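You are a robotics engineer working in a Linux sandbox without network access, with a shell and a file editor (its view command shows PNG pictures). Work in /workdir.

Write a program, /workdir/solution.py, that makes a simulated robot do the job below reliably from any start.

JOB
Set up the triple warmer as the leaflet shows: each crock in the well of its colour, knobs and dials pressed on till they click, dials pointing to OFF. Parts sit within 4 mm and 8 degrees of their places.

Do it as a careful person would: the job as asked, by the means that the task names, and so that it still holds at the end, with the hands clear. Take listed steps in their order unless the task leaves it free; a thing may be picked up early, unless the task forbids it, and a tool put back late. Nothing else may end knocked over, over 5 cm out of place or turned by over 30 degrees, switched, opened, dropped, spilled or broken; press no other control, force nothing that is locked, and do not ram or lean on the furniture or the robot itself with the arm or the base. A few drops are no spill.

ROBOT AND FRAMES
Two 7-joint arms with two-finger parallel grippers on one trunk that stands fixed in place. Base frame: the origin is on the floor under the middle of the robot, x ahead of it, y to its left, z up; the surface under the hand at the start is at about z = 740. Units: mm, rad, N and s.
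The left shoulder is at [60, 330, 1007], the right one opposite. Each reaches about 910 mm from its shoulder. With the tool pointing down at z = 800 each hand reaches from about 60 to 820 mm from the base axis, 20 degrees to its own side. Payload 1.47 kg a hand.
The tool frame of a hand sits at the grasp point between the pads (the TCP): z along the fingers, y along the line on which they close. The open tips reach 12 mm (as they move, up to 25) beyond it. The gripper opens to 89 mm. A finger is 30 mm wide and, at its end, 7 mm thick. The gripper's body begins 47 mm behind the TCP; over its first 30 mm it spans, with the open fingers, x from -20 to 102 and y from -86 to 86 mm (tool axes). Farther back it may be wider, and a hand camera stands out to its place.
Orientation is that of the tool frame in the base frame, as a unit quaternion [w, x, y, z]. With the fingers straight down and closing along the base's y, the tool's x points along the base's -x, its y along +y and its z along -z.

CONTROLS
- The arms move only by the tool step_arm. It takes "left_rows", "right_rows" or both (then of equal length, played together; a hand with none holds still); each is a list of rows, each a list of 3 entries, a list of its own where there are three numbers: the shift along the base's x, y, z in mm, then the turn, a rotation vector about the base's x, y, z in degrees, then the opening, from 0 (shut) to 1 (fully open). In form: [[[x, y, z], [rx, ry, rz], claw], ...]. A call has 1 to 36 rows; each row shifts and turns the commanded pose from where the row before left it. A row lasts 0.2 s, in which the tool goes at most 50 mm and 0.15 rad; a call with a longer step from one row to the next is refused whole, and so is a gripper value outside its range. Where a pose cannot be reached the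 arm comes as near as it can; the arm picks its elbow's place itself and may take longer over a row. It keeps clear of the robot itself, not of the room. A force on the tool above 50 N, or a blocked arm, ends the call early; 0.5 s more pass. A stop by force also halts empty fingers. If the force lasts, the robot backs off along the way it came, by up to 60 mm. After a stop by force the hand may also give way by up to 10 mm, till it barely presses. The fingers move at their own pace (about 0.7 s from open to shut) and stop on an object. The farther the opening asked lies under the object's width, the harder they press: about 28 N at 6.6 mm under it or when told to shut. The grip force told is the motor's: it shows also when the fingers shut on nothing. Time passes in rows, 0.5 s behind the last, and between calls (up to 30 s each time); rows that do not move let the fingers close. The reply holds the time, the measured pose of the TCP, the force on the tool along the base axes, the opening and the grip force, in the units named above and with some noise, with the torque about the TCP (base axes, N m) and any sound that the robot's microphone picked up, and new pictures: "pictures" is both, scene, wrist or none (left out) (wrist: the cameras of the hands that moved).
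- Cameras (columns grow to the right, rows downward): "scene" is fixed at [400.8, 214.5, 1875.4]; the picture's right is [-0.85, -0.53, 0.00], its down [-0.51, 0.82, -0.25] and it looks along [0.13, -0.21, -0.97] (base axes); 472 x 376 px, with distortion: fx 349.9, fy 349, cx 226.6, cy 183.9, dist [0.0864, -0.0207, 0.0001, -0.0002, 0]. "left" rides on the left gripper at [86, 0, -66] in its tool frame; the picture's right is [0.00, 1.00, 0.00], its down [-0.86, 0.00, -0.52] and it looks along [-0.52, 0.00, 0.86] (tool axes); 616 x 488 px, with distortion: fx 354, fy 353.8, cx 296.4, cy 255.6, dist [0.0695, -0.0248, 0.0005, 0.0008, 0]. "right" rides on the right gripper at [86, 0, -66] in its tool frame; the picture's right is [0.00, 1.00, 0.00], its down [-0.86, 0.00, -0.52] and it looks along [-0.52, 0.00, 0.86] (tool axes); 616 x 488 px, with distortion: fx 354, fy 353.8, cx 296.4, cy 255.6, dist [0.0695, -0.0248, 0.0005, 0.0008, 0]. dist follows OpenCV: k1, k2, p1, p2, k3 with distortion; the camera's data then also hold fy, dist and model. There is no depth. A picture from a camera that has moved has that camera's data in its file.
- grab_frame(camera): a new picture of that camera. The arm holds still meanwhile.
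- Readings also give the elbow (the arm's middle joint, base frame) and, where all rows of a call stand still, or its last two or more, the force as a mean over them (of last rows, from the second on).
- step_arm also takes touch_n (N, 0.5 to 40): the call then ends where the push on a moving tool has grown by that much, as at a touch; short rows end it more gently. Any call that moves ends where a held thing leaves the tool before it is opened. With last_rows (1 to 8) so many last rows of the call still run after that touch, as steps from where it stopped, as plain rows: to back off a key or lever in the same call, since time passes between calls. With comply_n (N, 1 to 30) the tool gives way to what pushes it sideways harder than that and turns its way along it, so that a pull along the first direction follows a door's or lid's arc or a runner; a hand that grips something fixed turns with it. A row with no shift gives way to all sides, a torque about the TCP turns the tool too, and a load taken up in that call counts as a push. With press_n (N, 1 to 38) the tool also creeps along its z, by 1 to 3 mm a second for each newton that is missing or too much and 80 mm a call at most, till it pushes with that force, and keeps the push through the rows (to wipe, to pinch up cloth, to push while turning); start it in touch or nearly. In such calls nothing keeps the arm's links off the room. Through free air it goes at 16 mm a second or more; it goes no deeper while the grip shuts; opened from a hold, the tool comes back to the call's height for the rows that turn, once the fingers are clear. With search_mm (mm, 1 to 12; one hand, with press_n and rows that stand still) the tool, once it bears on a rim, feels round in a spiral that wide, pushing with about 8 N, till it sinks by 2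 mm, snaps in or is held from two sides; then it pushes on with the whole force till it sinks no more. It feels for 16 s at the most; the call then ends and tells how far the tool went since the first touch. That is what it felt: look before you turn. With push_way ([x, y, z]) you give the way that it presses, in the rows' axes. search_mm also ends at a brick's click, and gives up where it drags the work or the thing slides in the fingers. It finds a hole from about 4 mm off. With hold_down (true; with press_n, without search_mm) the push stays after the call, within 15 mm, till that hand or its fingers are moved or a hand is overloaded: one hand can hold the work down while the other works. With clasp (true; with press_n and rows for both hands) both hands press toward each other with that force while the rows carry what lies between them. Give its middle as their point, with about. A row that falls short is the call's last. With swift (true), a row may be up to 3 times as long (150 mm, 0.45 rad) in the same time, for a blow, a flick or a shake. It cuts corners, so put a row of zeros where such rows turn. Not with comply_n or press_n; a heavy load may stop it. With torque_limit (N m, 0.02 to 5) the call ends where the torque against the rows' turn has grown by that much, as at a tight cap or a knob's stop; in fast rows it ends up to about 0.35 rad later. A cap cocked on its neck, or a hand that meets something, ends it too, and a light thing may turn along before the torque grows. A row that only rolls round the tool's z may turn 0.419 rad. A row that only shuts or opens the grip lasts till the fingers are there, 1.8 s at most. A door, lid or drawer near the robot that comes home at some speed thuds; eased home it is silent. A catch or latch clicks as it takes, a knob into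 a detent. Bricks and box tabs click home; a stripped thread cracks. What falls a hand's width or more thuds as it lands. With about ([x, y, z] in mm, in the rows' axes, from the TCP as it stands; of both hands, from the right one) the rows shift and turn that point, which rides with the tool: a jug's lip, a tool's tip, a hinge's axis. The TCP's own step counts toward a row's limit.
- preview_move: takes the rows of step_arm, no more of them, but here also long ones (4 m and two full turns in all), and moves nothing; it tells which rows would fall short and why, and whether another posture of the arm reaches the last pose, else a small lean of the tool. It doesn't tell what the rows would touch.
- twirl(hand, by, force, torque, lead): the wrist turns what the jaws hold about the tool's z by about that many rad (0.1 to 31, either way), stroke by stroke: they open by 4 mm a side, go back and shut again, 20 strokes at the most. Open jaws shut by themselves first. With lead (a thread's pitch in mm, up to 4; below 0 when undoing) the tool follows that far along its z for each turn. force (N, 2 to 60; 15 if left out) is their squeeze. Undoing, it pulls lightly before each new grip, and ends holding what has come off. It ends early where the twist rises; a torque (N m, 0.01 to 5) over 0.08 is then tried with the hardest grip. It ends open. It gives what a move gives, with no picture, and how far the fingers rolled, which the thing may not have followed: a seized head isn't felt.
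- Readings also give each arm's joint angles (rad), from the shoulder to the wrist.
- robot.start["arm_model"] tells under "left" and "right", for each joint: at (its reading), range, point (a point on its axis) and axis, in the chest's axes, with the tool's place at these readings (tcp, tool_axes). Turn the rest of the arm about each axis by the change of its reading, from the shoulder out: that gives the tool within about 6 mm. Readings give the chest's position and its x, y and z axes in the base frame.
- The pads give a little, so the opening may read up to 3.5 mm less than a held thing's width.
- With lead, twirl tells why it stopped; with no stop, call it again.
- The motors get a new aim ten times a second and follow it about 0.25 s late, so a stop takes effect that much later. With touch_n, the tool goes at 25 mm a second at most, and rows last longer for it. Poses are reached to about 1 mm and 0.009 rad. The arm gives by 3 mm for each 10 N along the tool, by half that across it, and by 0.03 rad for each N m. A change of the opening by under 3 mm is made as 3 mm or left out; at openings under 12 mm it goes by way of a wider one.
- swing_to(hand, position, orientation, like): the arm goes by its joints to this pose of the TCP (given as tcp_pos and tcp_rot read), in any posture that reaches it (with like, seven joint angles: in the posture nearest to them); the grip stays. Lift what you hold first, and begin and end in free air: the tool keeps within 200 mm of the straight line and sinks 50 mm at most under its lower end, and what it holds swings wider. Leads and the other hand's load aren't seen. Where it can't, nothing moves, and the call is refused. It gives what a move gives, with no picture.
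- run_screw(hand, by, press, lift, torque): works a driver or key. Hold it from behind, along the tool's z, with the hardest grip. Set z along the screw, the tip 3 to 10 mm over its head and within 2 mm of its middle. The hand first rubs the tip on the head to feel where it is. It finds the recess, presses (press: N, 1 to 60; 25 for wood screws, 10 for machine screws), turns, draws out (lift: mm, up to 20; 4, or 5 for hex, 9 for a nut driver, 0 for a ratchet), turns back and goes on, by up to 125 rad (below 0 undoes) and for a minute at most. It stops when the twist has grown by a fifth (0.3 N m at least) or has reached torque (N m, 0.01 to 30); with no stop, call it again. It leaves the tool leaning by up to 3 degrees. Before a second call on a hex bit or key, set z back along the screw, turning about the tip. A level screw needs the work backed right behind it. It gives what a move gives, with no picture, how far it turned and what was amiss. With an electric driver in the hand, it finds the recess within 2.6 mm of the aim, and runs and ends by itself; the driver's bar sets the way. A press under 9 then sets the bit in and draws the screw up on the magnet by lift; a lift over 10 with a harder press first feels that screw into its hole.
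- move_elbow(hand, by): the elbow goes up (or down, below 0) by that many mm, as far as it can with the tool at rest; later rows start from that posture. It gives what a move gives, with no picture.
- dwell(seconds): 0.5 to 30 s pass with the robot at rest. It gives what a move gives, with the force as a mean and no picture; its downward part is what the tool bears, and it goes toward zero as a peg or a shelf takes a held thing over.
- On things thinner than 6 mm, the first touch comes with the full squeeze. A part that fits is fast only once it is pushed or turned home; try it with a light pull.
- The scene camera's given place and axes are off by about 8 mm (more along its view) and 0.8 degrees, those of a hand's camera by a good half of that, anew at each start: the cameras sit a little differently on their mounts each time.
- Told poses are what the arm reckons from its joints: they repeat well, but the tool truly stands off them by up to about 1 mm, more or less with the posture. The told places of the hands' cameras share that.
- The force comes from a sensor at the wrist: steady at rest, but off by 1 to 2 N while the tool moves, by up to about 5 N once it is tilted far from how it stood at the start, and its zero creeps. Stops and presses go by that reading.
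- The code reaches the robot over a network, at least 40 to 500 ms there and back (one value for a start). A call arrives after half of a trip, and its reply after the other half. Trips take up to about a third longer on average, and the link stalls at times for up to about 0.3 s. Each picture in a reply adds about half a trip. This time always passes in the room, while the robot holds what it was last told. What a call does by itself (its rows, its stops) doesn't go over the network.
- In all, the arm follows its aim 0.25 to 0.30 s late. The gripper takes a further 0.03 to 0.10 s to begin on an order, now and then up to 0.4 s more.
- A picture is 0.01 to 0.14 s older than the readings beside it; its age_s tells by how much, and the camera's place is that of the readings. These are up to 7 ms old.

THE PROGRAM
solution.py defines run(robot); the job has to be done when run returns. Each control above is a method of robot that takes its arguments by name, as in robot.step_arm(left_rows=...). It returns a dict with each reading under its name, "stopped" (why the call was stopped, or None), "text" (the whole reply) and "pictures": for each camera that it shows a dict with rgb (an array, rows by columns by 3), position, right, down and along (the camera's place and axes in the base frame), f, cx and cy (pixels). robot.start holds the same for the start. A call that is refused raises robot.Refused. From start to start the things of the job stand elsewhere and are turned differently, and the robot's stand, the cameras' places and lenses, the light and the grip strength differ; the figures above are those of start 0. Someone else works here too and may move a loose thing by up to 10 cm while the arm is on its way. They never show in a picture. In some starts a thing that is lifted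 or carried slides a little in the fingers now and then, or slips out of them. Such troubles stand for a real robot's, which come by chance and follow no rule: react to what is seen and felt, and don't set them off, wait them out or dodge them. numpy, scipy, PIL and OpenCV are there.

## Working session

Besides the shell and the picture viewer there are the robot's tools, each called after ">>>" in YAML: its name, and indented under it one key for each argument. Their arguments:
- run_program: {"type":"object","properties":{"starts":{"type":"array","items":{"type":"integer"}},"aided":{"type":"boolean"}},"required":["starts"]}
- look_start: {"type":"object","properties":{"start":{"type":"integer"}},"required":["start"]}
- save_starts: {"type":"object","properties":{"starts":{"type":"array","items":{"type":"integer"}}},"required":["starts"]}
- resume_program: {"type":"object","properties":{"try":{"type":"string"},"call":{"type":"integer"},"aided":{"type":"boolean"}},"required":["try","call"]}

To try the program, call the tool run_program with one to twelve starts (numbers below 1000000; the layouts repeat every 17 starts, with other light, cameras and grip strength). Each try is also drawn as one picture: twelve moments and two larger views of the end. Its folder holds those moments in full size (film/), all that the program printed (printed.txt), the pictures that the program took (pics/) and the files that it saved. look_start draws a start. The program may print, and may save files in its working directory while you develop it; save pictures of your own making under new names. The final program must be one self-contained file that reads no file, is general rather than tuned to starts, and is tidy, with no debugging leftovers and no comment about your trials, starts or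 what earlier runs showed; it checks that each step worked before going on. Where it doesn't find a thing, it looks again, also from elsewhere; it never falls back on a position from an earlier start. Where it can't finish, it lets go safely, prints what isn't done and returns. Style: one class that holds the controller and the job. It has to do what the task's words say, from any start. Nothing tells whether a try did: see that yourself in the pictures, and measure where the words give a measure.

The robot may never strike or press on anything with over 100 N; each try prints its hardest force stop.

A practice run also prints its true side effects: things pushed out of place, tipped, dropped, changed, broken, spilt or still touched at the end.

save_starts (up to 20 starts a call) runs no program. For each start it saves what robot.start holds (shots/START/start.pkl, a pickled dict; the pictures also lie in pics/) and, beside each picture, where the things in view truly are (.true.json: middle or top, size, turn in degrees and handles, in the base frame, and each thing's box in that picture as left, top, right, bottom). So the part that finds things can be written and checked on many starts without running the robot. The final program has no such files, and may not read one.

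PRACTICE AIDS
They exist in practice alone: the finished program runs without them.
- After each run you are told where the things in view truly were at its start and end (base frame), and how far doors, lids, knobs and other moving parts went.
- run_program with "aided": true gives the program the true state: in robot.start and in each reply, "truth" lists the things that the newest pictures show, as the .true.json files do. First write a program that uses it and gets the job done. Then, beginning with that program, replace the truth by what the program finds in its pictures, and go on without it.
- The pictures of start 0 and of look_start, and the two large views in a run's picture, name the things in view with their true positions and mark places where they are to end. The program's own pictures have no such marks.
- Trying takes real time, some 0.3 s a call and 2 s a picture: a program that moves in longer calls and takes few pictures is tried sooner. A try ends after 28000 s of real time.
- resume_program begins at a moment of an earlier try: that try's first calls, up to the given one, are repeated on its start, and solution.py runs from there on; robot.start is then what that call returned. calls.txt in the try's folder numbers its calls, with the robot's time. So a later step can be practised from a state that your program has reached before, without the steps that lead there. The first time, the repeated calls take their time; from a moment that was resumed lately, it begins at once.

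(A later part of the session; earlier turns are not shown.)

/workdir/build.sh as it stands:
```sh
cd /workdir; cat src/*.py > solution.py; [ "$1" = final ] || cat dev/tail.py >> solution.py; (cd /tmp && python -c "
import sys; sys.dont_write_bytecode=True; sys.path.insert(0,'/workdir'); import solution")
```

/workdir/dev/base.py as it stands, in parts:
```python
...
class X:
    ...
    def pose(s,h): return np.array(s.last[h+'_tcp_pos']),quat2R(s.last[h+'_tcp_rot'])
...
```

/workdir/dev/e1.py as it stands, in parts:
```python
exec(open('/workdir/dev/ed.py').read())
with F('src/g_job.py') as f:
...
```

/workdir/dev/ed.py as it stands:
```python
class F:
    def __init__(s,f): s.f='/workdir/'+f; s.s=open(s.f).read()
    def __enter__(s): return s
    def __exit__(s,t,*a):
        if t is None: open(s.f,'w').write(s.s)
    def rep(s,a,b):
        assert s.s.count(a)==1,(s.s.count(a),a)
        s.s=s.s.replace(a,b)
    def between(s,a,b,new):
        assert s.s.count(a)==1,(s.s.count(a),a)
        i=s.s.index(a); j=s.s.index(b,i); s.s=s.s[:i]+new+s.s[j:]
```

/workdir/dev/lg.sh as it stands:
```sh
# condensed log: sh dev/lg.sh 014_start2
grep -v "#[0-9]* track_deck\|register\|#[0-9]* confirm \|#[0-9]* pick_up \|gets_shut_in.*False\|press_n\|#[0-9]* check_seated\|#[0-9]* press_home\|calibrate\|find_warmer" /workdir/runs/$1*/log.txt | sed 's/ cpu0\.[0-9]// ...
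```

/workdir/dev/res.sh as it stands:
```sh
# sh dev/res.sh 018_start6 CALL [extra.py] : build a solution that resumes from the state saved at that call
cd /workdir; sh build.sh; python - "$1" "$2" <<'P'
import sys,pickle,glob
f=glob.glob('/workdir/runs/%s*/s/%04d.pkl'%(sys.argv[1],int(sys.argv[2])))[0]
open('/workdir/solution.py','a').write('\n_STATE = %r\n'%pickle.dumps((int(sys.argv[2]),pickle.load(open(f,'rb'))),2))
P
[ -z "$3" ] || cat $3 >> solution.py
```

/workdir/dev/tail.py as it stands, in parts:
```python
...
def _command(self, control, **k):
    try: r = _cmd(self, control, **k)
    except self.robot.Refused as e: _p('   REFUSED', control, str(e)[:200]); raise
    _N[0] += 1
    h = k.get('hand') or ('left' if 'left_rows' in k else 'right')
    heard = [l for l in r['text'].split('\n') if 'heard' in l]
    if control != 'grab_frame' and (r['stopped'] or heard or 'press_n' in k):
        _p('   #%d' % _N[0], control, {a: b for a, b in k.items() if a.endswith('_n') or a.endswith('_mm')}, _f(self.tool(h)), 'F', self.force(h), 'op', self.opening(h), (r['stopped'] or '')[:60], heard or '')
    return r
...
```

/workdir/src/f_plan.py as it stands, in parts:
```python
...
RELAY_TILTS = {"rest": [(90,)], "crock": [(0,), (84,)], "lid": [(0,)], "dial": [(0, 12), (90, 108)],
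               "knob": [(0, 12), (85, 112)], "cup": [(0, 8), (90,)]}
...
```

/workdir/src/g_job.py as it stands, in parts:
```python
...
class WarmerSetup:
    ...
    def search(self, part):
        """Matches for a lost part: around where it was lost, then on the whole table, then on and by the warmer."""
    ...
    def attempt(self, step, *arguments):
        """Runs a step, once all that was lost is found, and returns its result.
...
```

```bash
cd /workdir && sh dev/lg.sh 037_start125 230 | head -50
```

```text
   #322 swing_to {} <697.1 253.1 948.4 t179.8 h-90> F [-0.7  0.2  0. ] op 0.0  ['heard: thud']
#329 comb crock [view2 view3 view4 view5 view6] [698.3 282.1 964. ] -> []  cpu11.8
#329 check_neighbours [698.3 282.1 964. ] [view2 view3 view4 view5 view6] -> True 
#329 comb crock [view2 view3 view4 view5 view6] [698.3 282.1 964. ] -> [crock<775.1 298.7 745.8 t8.8 h52> s0.76]  cpu11.5
#335 locate crock<774.8 298.2 745.6 t9.0 h61> -> True  cpu1.3
#335 find_again crock<700.5 502.7 744.8 t7.4 h-6> ->   cpu25.9
#345 comb crock [view10 view11 view12 view13 view14] [698.3 282.1 964. ] -> []  cpu9.9
#345 check_neighbours [698.3 282.1 964. ] [view10 view11 view12 view13 view14] -> False 
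#357 comb crock [view15 view16 view17 view18 view19 view20] [618.1 281.3 807.1] [265 290] -> []  cpu17.2
#370 comb crock [view21 view22 view23 view24 view25 view26] [ 618.1 -288.7  807.1] [265 290] -> []  cpu16.4
#381 comb crock [view27 view28 view29 view30 view31] [765.1 190.4 807. ] -> []  cpu11.7
#391 comb crock [view32 view33 view34 view35 view36] [565.5 202.6 807. ] -> []  cpu12.3
#403 comb crock [view37 view38 view39 view40 view41] [753.   -9.2 807.1] -> [crock<682.0 108.5 738.3 t1.7 h0> s0.42]  cpu12.5
#410 locate crock<682.0 108.5 738.3 t1.7 h0> -> False  cpu1.8
#420 comb crock [view45 view46 view47 view48 view49] [553.3   3.  807.1] -> []  cpu12.2
#432 comb crock [view50 view51 view52 view53 view54] [ 740.8 -208.8  807.2] -> []  cpu13.5
#442 comb crock [view55 view56 view57 view58 view59] [ 541.1 -196.6  807.2] -> []  cpu12.4
!! find_again the crock wasn't found again
#447 locate crock<774.9 298.2 745.8 t9.0 h65> -> True 
#447 plan_seating crock<774.9 298.2 745.8 t9.0 h65> red crock -> move(left c2.7 lean20 w16 sp14 pick<763.6 335.0 827.9 t167.5 h25> put<644.1 134.7 840.3 t160.0 h57>) 
#457 see_load view63 ->  held [-20.3 -43.8 -76.4] lean 18.5 roll 1.0 spin 39.7
#459 see_load view64 ->  held [-20.2 -43.3 -75.6] lean 19.0 roll 0.3 spin 40.0
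   #462 T4 <645.4 134.2 839.9 t161.0 h57> F [-0.6  0.1 -2.1] op 14.8 stop23
   sits_in [view65] True [-0.4 -0.3  0.  -0.  -0.  98.6] 0.84
#476 comb crock [view66 view67 view68 view69 view70] [698.3 282.1 964. ] -> []  cpu10.5
#476 check_neighbours [698.3 282.1 964. ] [view66 view67 view68 view69 view70] -> False 
#488 comb crock [view71 view72 view73 view74 view75 view76] [619.1 281.2 807.3] [265 290] -> []  cpu15.8
#501 comb crock [view77 view78 view79 view80 view81 view82] [ 619.1 -288.8  807.3] [265 290] -> []  cpu18.6
#512 comb crock [view83 view84 view85 view86 view87] [766.  190.4 807.2] -> []  cpu12.4
#522 comb crock [view88 view89 view90 view91 view92] [566.4 202.5 807.2] -> []  cpu11.8
#534 comb crock [view93 view94 view95 view96 view97] [753.9  -9.2 807.3] -> []  cpu12.7
#545 comb crock [view98 view99 view100 view101 view102] [554.3   2.9 807.3] -> []  cpu12.8
#556 comb crock [view103 view104 view105 view106 view107] [ 741.9 -208.8  807.4] -> []  cpu12.1
#566 comb crock [view108 view109 view110 view111 view112] [ 542.2 -196.8  807.4] -> []  cpu11.5
!! find_again the crock wasn't found again
cpu 282.243007104
```

```bash
cd /workdir && python - <<'E'
import glob,re,collections
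tot=collections.Counter(); sl=collections.Counter(); kinds=collections.Counter(); ks=collections.Counter()
for f in sorted(glob.glob('runs/0*/log.txt')):
    if not re.search(r'0(19|21|22|23|26|29|30|31|36)_',f): continue
    L=open(f).read().split('\n'); cur=None; n=0; out=[]
    for i,l in enumerate(L):
        m=re.search(r'plan_(seating|relay) (\w+)<.*move\((\w+) c([\d.]+) lean(-?\d+)',l)
        if m: cur=m; n+=1; kinds[m[2]]+=1; tot[abs(int(m[5]))]+=m[2]=='crock'; done=False
        if cur and not done and ('left the tool' in l or 'slipped' in l):
            done=True; ks[cur[2]]+=1; sl[abs(int(cur[5]))]+=cur[2]=='crock'
            out.append('%s(n%d lean%s c%s %s)'%(cur[2],n,cur[5],cur[4],'swing' if 'swing_to' in l else 'lift'))
    if out: print(f.split('/')[1],*out)
print(kinds,ks); print({k:(sl[k],v) for k,v in tot.items() if v})
E
```

```text
021_start44 crock(n9 lean0 c0.5 lift)
021_start48 crock(n10 lean0 c0.2 lift)
022_start50 crock(n9 lean0 c0.2 lift)
022_start54 crock(n7 lean-10 c1.6 lift) crock(n9 lean0 c0.2 lift)
022_start58 knob(n17 lean140 c3.7 swing)
023_start57 cup(n18 lean-50 c5.3 lift)
023_start59 dial(n4 lean-10 c1.4 swing) lid(n11 lean10 c0.6 lift)
023_start67 crock(n9 lean0 c0.2 lift)
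023_start71 crock(n8 lean0 c0.2 lift)
026_start74 lid(n12 lean20 c1.4 lift)
026_start78 rest(n2 lean10 c0.6 lift)
026_start81 crock(n9 lean0 c0.2 lift)
029_start83 lid(n12 lean-10 c0.8 lift)
029_start84 cup(n18 lean0 c0.0 lift)
029_start90 lid(n19 lean10 c0.6 lift)
030_start100 crock(n9 lean0 c0.2 lift)
031_start122 rest(n1 lean-10 c0.2 swing) dial(n5 lean0 c1.0 swing)
036_start125 crock(n10 lean-30 c4.6 swing)
036_start133 crock(n10 lean0 c0.2 lift)
Counter({'dial': 342, 'knob': 340, 'crock': 294, 'lid': 284, 'rest': 273, 'cup': 126}) Counter({'crock': 11, 'lid': 4, 'cup': 2, 'dial': 2, 'rest': 2, 'knob': 1})
{10: (1, 30), 20: (0, 26), 0: (9, 220), 30: (1, 18)}
```

```bash
cd /workdir && ls runs/036_start127/s | tr '\n' ' ' | cut -c1-200; grep "plan_seating crock" runs/036_start127/log.txt | cut -c1-120; cat > dev/x_w.py <<'E'
def _hook(w):
    global grips_of
    part = next(p for p in w.parts if p.colour == 'green')
    keep, G = RELAY_TILTS['crock'], grips_of
    RELAY_TILTS['crock'] = [(84,)]
    w.attempt(w.measure, part)
    print('lay', w.attempt(w.relay, part))
    w.attempt(w.measure, part); w.attempt(w.measure, part)
    oc = w.onward_costs
    w.onward_costs = lambda part, poses, *a: 6.0 * (poses[:, 0, 2] < 0.9)
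    grips_of = lambda kind: [g for g in G(kind) if g.width > 20]
    print('turn', w.attempt(w.relay, part))
    w.onward_costs = oc; grips_of = G; RELAY_TILTS['crock'] = keep; part.places = []
    seat = next(s for s in w.seats if s.name == 'green crock')
    print(any(w.attempt(w.advance, seat) for _ in range(12)), seat.done)
E
```

```text
0000.pkl 0062.pkl 0084.pkl 0085.pkl 0106.pkl 0107.pkl 0136.pkl 0137.pkl 0159.pkl 0168.pkl 0169.pkl 0191.pkl 0200.pkl 0201.pkl 0224.pkl 0234.pkl 0235.pkl 0258.pkl 0259.pkl 0284.pkl 0285.pkl 0306.pkl 03
452 #240 plan_seating crock<412.4 476.3 749.9 t0.0 h0> green crock -> move(left c0.3 lean0 w16 sp14 pick<453.2 491.2 830
506 #266 plan_seating crock<695.6 497.6 749.8 t0.0 h2> cream crock -> move(left c0.2 lean0 w16 sp14 pick<654.9 482.2 830
557 #290 plan_seating crock<565.1 378.4 749.9 t0.0 h2> red crock -> move(left c0.2 lean0 w16 sp14 pick<607.8 386.6 830.2
```

```bash
cd /workdir && sh dev/res.sh 036_start127 235 dev/x_w.py
```

```text
(no output)
```

>>> resume_program:
  try: "036_start127"
  call: 235
  aided: true

```text
start 127: the program ran to its end; ended at 591 s after 73 calls; force stops 0; side effects: none; picture: runs/038_start127/film.png
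truly, at the start (base frame, mm): triple warmer middle [625.0, 96.0, 780.0], turned -84.0 degrees; small red crock middle [565.0, 380.0, 787.0], turned -91.0 degrees; small lid middle [526.0, -362.0, 763.0], turned -60.0 degrees; lid rest middle [438.0, 208.0, 792.0], turned -90.0 degrees; small cream crock middle [695.0, 499.0, 787.0], turned -100.0 degrees; small lid middle [470.0, -186.0, 764.0], turned -142.0 degrees; lid rest middle [438.0, 123.0, 792.0], turned -90.0 degrees; small green crock middle [412.0, 477.0, 787.0], turned -125.0 degrees; small lid middle [726.0, -332.0, 762.0], turned -145.0 degrees; lid rest middle [438.0, 38.0, 792.0], turned -90.0 degrees; spoon cup middle [376.0, 110.0, 771.0], turned 125.0 degrees; lid knob middle [734.0, -191.0, 753.0], turned 29.0 degrees; grey dial middle [574.0, 477.0, 759.0], turned 96.0 degrees; lid knob middle [367.0, -129.0, 753.0], turned 165.0 degrees; grey dial middle [386.0, 307.0, 749.0], turned -138.0 degrees; lid knob middle [621.0, -389.0, 753.0], turned 105.0 degrees
truly, at the end (base frame, mm): triple warmer middle [625.0, 96.0, 780.0], turned -84.0 degrees; small red crock middle [565.0, 380.0, 787.0], turned -91.0 degrees; small lid middle [526.0, -362.0, 763.0], turned -60.0 degrees; lid rest middle [693.0, 225.0, 830.0], turned -84.0 degrees; small cream crock middle [695.0, 499.0, 787.0], turned -100.0 degrees; small lid middle [470.0, -186.0, 764.0], turned -142.0 degrees; lid rest middle [706.0, 106.0, 830.0], turned -84.0 degrees; small green crock middle [651.0, -21.0, 799.0], turned -76.0 degrees; small lid middle [726.0, -332.0, 762.0], turned -145.0 degrees; lid rest middle [720.0, -13.0, 830.0], turned -83.0 degrees; spoon cup middle [375.0, 110.0, 771.0], turned 124.0 degrees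; grey dial middle [557.0, 89.0, 817.0], turned -83.0 degrees; lid knob middle [367.0, -129.0, 753.0], turned 165.0 degrees; grey dial middle [570.0, -31.0, 817.0], turned -86.0 degrees; lid knob middle [621.0, -389.0, 753.0], turned 105.0 degrees; grey dial middle [543.0, 208.0, 817.0], turned -84.0 degrees
lay True
Setback: the crock isn't where it was
turn False
True True
```

```bash
cd /workdir && sh dev/lg.sh 038_start127 230 | head -60
```

```text
#242 locate crock<412.2 476.4 749.6 t0.0 h0> -> True 
#242 plan_relay crock<412.2 476.4 749.6 t0.0 h0> -> move(left c5.8 lean-20 w16 sp14 pick<455.5 482.0 824.7 t160.0 h92> put<555.2 -216.2 807.9 t116.0 h-60>)  cpu3.4
#254 see_load view5 ->  held [ 21.2  43.6 -74.3] lean -19.8 roll -0.1 spin -90.9
#258 set_down <555.2 -216.2 807.9 t116.0 h-60> ->  
#267 locate crock<629.0 -258.6 796.5 t83.8 h-150> -> False  cpu1.5
#277 comb crock [view9 view10 view11 view12 view13] [ 610.4 -226.2  800.6] -> [crock<550.2 -239.2 749.5 t0.2 h-0> s0.76]  cpu12.7
#283 locate crock<550.4 -239.2 749.4 t0.0 h4> -> True  cpu1.3
#283 find_again crock<550.4 -239.2 749.4 t0.0 h4> ->   cpu14.5
#287 locate crock<551.1 -239.5 749.6 t0.0 h1> -> True 
#287 plan_relay crock<551.1 -239.5 749.6 t0.0 h1> ->  
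#291 locate crock<550.7 -239.3 749.5 t0.0 h7> -> True 
#291 plan_seating crock<550.7 -239.3 749.5 t0.0 h7> green crock -> move(right c0.2 lean0 w16 sp14 pick<588.7 -260.5 829.8 t180.0 h61> put<618.0 -47.8 842.1 t180.0 h-53>) 
#300 see_load view22 ->  held [  0.9  42.  -81. ] lean 0.2 roll 1.2 spin -55.2
#302 see_load view23 ->  held [  1.3  42.  -81.5] lean 0.2 roll 1.3 spin -55.4
   #305 T4 <615.5 -46.7 843.5 t178.7 h-53> F [-0.1  0.5 -2.3] op 13.7 stop22
   sits_in [view24] True [  -0.7   -0.2   -0.     0.    -0.  -115.5] 0.80
cpu 23.060514764
```

```bash
cd /workdir && python - <<'E'
s=open('dev/x_w.py').read()
s=s.replace("    print('lay', w.attempt(w.relay, part))\n","    bo = w.back_off; w.back_off = lambda hand, way=None: bo(hand, part.pose[:3, 2])\n    print('lay', w.attempt(w.relay, part)); w.back_off = bo\n")
open('dev/x_w.py','w').write(s)
E
sh dev/res.sh 036_start127 235 dev/x_w.py
```

```text
(no output)
```

>>> resume_program:
  try: "036_start127"
  call: 235
  aided: true

```text
start 127: the program ran to its end; ended at 762 s after 155 calls; force stops 0; side effects: none; picture: runs/039_start127/film.png
truly, at the start (base frame, mm): triple warmer middle [625.0, 96.0, 780.0], turned -84.0 degrees; small red crock middle [565.0, 380.0, 787.0], turned -91.0 degrees; small lid middle [526.0, -362.0, 763.0], turned -60.0 degrees; lid rest middle [438.0, 208.0, 792.0], turned -90.0 degrees; small cream crock middle [695.0, 499.0, 787.0], turned -100.0 degrees; small lid middle [470.0, -186.0, 764.0], turned -142.0 degrees; lid rest middle [438.0, 123.0, 792.0], turned -90.0 degrees; small green crock middle [412.0, 477.0, 787.0], turned -125.0 degrees; small lid middle [726.0, -332.0, 762.0], turned -145.0 degrees; lid rest middle [438.0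, 38.0, 792.0], turned -90.0 degrees; spoon cup middle [376.0, 110.0, 771.0], turned 125.0 degrees; lid knob middle [734.0, -191.0, 753.0], turned 29.0 degrees; grey dial middle [574.0, 477.0, 759.0], turned 96.0 degrees; lid knob middle [367.0, -129.0, 753.0], turned 165.0 degrees; grey dial middle [386.0, 307.0, 749.0], turned -138.0 degrees; lid knob middle [621.0, -389.0, 753.0], turned 105.0 degrees
truly, at the end (base frame, mm): triple warmer middle [625.0, 96.0, 780.0], turned -84.0 degrees; small red crock middle [565.0, 380.0, 787.0], turned -91.0 degrees; small lid middle [526.0, -362.0, 763.0], turned -60.0 degrees; lid rest middle [693.0, 225.0, 830.0], turned -84.0 degrees; small cream crock middle [695.0, 499.0, 787.0], turned -100.0 degrees; small lid middle [470.0, -186.0, 764.0], turned -142.0 degrees; lid rest middle [706.0, 106.0, 830.0], turned -84.0 degrees; small green crock middle [651.0, -22.0, 799.0], turned -25.0 degrees; small lid middle [726.0, -332.0, 762.0], turned -145.0 degrees; lid rest middle [720.0, -13.0, 830.0], turned -83.0 degrees; spoon cup middle [375.0, 110.0, 771.0], turned 124.0 degrees; grey dial middle [557.0, 89.0, 817.0], turned -83.0 degrees; lid knob middle [367.0, -129.0, 753.0], turned 165.0 degrees; grey dial middle [570.0, -31.0, 817.0], turned -86.0 degrees; lid knob middle [621.0, -389.0, 753.0], turned 105.0 degrees; grey dial middle [543.0, 208.0, 817.0], turned -84.0 degrees
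lay True
Setback: the crock isn't where it was
turn True
Setback: the crock isn't where it was
True True
```

```bash
cd /workdir && sh dev/lg.sh 039_start127 230 | head -60
```

```text
#242 locate crock<412.4 476.3 749.5 t0.0 h1> -> True 
#242 plan_relay crock<412.4 476.3 749.5 t0.0 h1> -> move(left c5.8 lean-20 w16 sp14 pick<451.8 457.4 824.6 t160.0 h59> put<555.2 -216.2 807.9 t116.0 h-60>)  cpu3.6
   REFUSED swing_to it found no way there; nothing moved
#255 see_load view5 ->  held [ 20.1  39.5 -78.8] lean -21.2 roll 3.3 spin -52.6 cpu1.0
#259 set_down <555.2 -216.2 807.9 t116.0 h-60> ->   cpu1.9
#268 locate crock<630.8 -258.9 796.7 t83.8 h-144> -> False  cpu1.4
#278 comb crock [view9 view10 view11 view12 view13] [ 611.9 -226.8  800.7] -> [crock<640.4 -239.3 793.4 t83.5 h86> s0.69]  cpu9.3
#284 locate crock<640.9 -239.3 793.4 t83.4 h86> -> True  cpu1.0
#284 find_again crock<640.9 -239.3 793.4 t83.4 h86> ->   cpu10.8
#290 locate crock<640.9 -239.0 793.2 t83.4 h110> -> True 
#290 plan_relay crock<640.9 -239.0 793.2 t83.4 h110> -> move(right c0.1 lean0 w75 sp14 pick<619.6 -214.8 841.1 t173.4 h41> put<606.7 -206.5 843.6 t174.0 h-90>) 
#299 see_load view21 ->  held [  1.1 -37.7 -44.2] lean -135.0 roll 89.3 spin -7.8
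#303 set_down <606.7 -206.5 843.6 t174.0 h-90> ->  
#310 locate crock<576.4 -208.2 793.1 t83.3 h-40> -> True  cpu1.0
#310 plan_seating crock<576.4 -208.2 793.1 t83.3 h-40> green crock ->  
#310 plan_relay crock<576.4 -208.2 793.1 t83.3 h-40> -> move(right c0.5 lean0 w75 sp14 pick<608.5 -209.1 841.0 t173.3 h-92> put<613.6 -230.4 843.6 t174.0 h30>)  cpu6.5
#319 see_load view26 ->  held [ -2.2 -37.9 -43.6] lean 82.1 roll 89.5 spin 0.4
#323 set_down <613.6 -230.4 843.6 t174.0 h30> ->  
#330 locate crock<630.3 -258.3 795.4 t84.0 h84> -> False  cpu1.0
#340 comb crock [view30 view31 view32 view33 view34] [ 611.5 -226.1  799.4] -> [crock<648.0 -248.2 793.0 t83.4 h150> s0.72]  cpu8.9
#346 locate crock<648.1 -248.2 793.3 t83.5 h161> -> True  cpu1.0
#346 find_again crock<648.1 -248.2 793.3 t83.5 h161> ->   cpu10.4
#352 locate crock<648.2 -248.2 793.5 t83.7 h163> -> True 
#352 plan_seating crock<648.2 -248.2 793.5 t83.7 h163> green crock ->  
#352 plan_relay crock<648.2 -248.2 793.5 t83.7 h163> -> move(right c4.7 lean30 w16 sp14 pick<575.3 -204.3 807.5 t126.3 h118> put<646.1 -179.6 824.2 t150.0 h-60>)  cpu3.3
#363 see_load view42 ->  held [-31.2 -42.8 -67.8] lean 30.2 roll -0.2 spin 7.8
   #365 T3 <645.0 -179.2 824.5 t149.9 h-60> F [ 0.4  1.1 -3.2] op 15.2 stop8
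#367 set_down <646.1 -179.6 824.2 t150.0 h-60> ->  
#372 locate crock<611.8 -206.1 749.8 t0.0 h-54> -> True 
#372 plan_seating crock<611.8 -206.1 749.8 t0.0 h-54> green crock -> move(right c0.2 lean0 w16 sp14 pick<587.2 -242.0 830.0 t180.0 h-34> put<618.0 -47.8 842.1 t180.0 h-53>) 
#381 see_load view46 ->  held [ -0.4  41.5 -78.6] lean 0.3 roll 1.2 spin -19.3
#383 see_load view47 ->  held [  1.   41.6 -79.6] lean -0.0 roll 1.3 spin -20.0
   #386 T4 <615.2 -47.4 841.7 t178.5 h-53> F [ 0.1  1.1 -1.7] op 14.1 stop22
   sits_in [view48] True [ -1.   -0.6   0.    0.   -0.  -79.9] 0.84
cpu 43.406047099
```

```bash
cd /workdir && python - <<'E'
exec(open('/workdir/dev/ed.py').read())
with F('dev/tail.py') as f:
    f.rep("if 'heard' in l]","if 'heard' in l or 'leant' in l]")
E
grep -n "thud\|THUD" dev/an.py; sh build.sh
```

```text
17:        if 'thud' in l: out.append('THUD'+l.split()[0])
```

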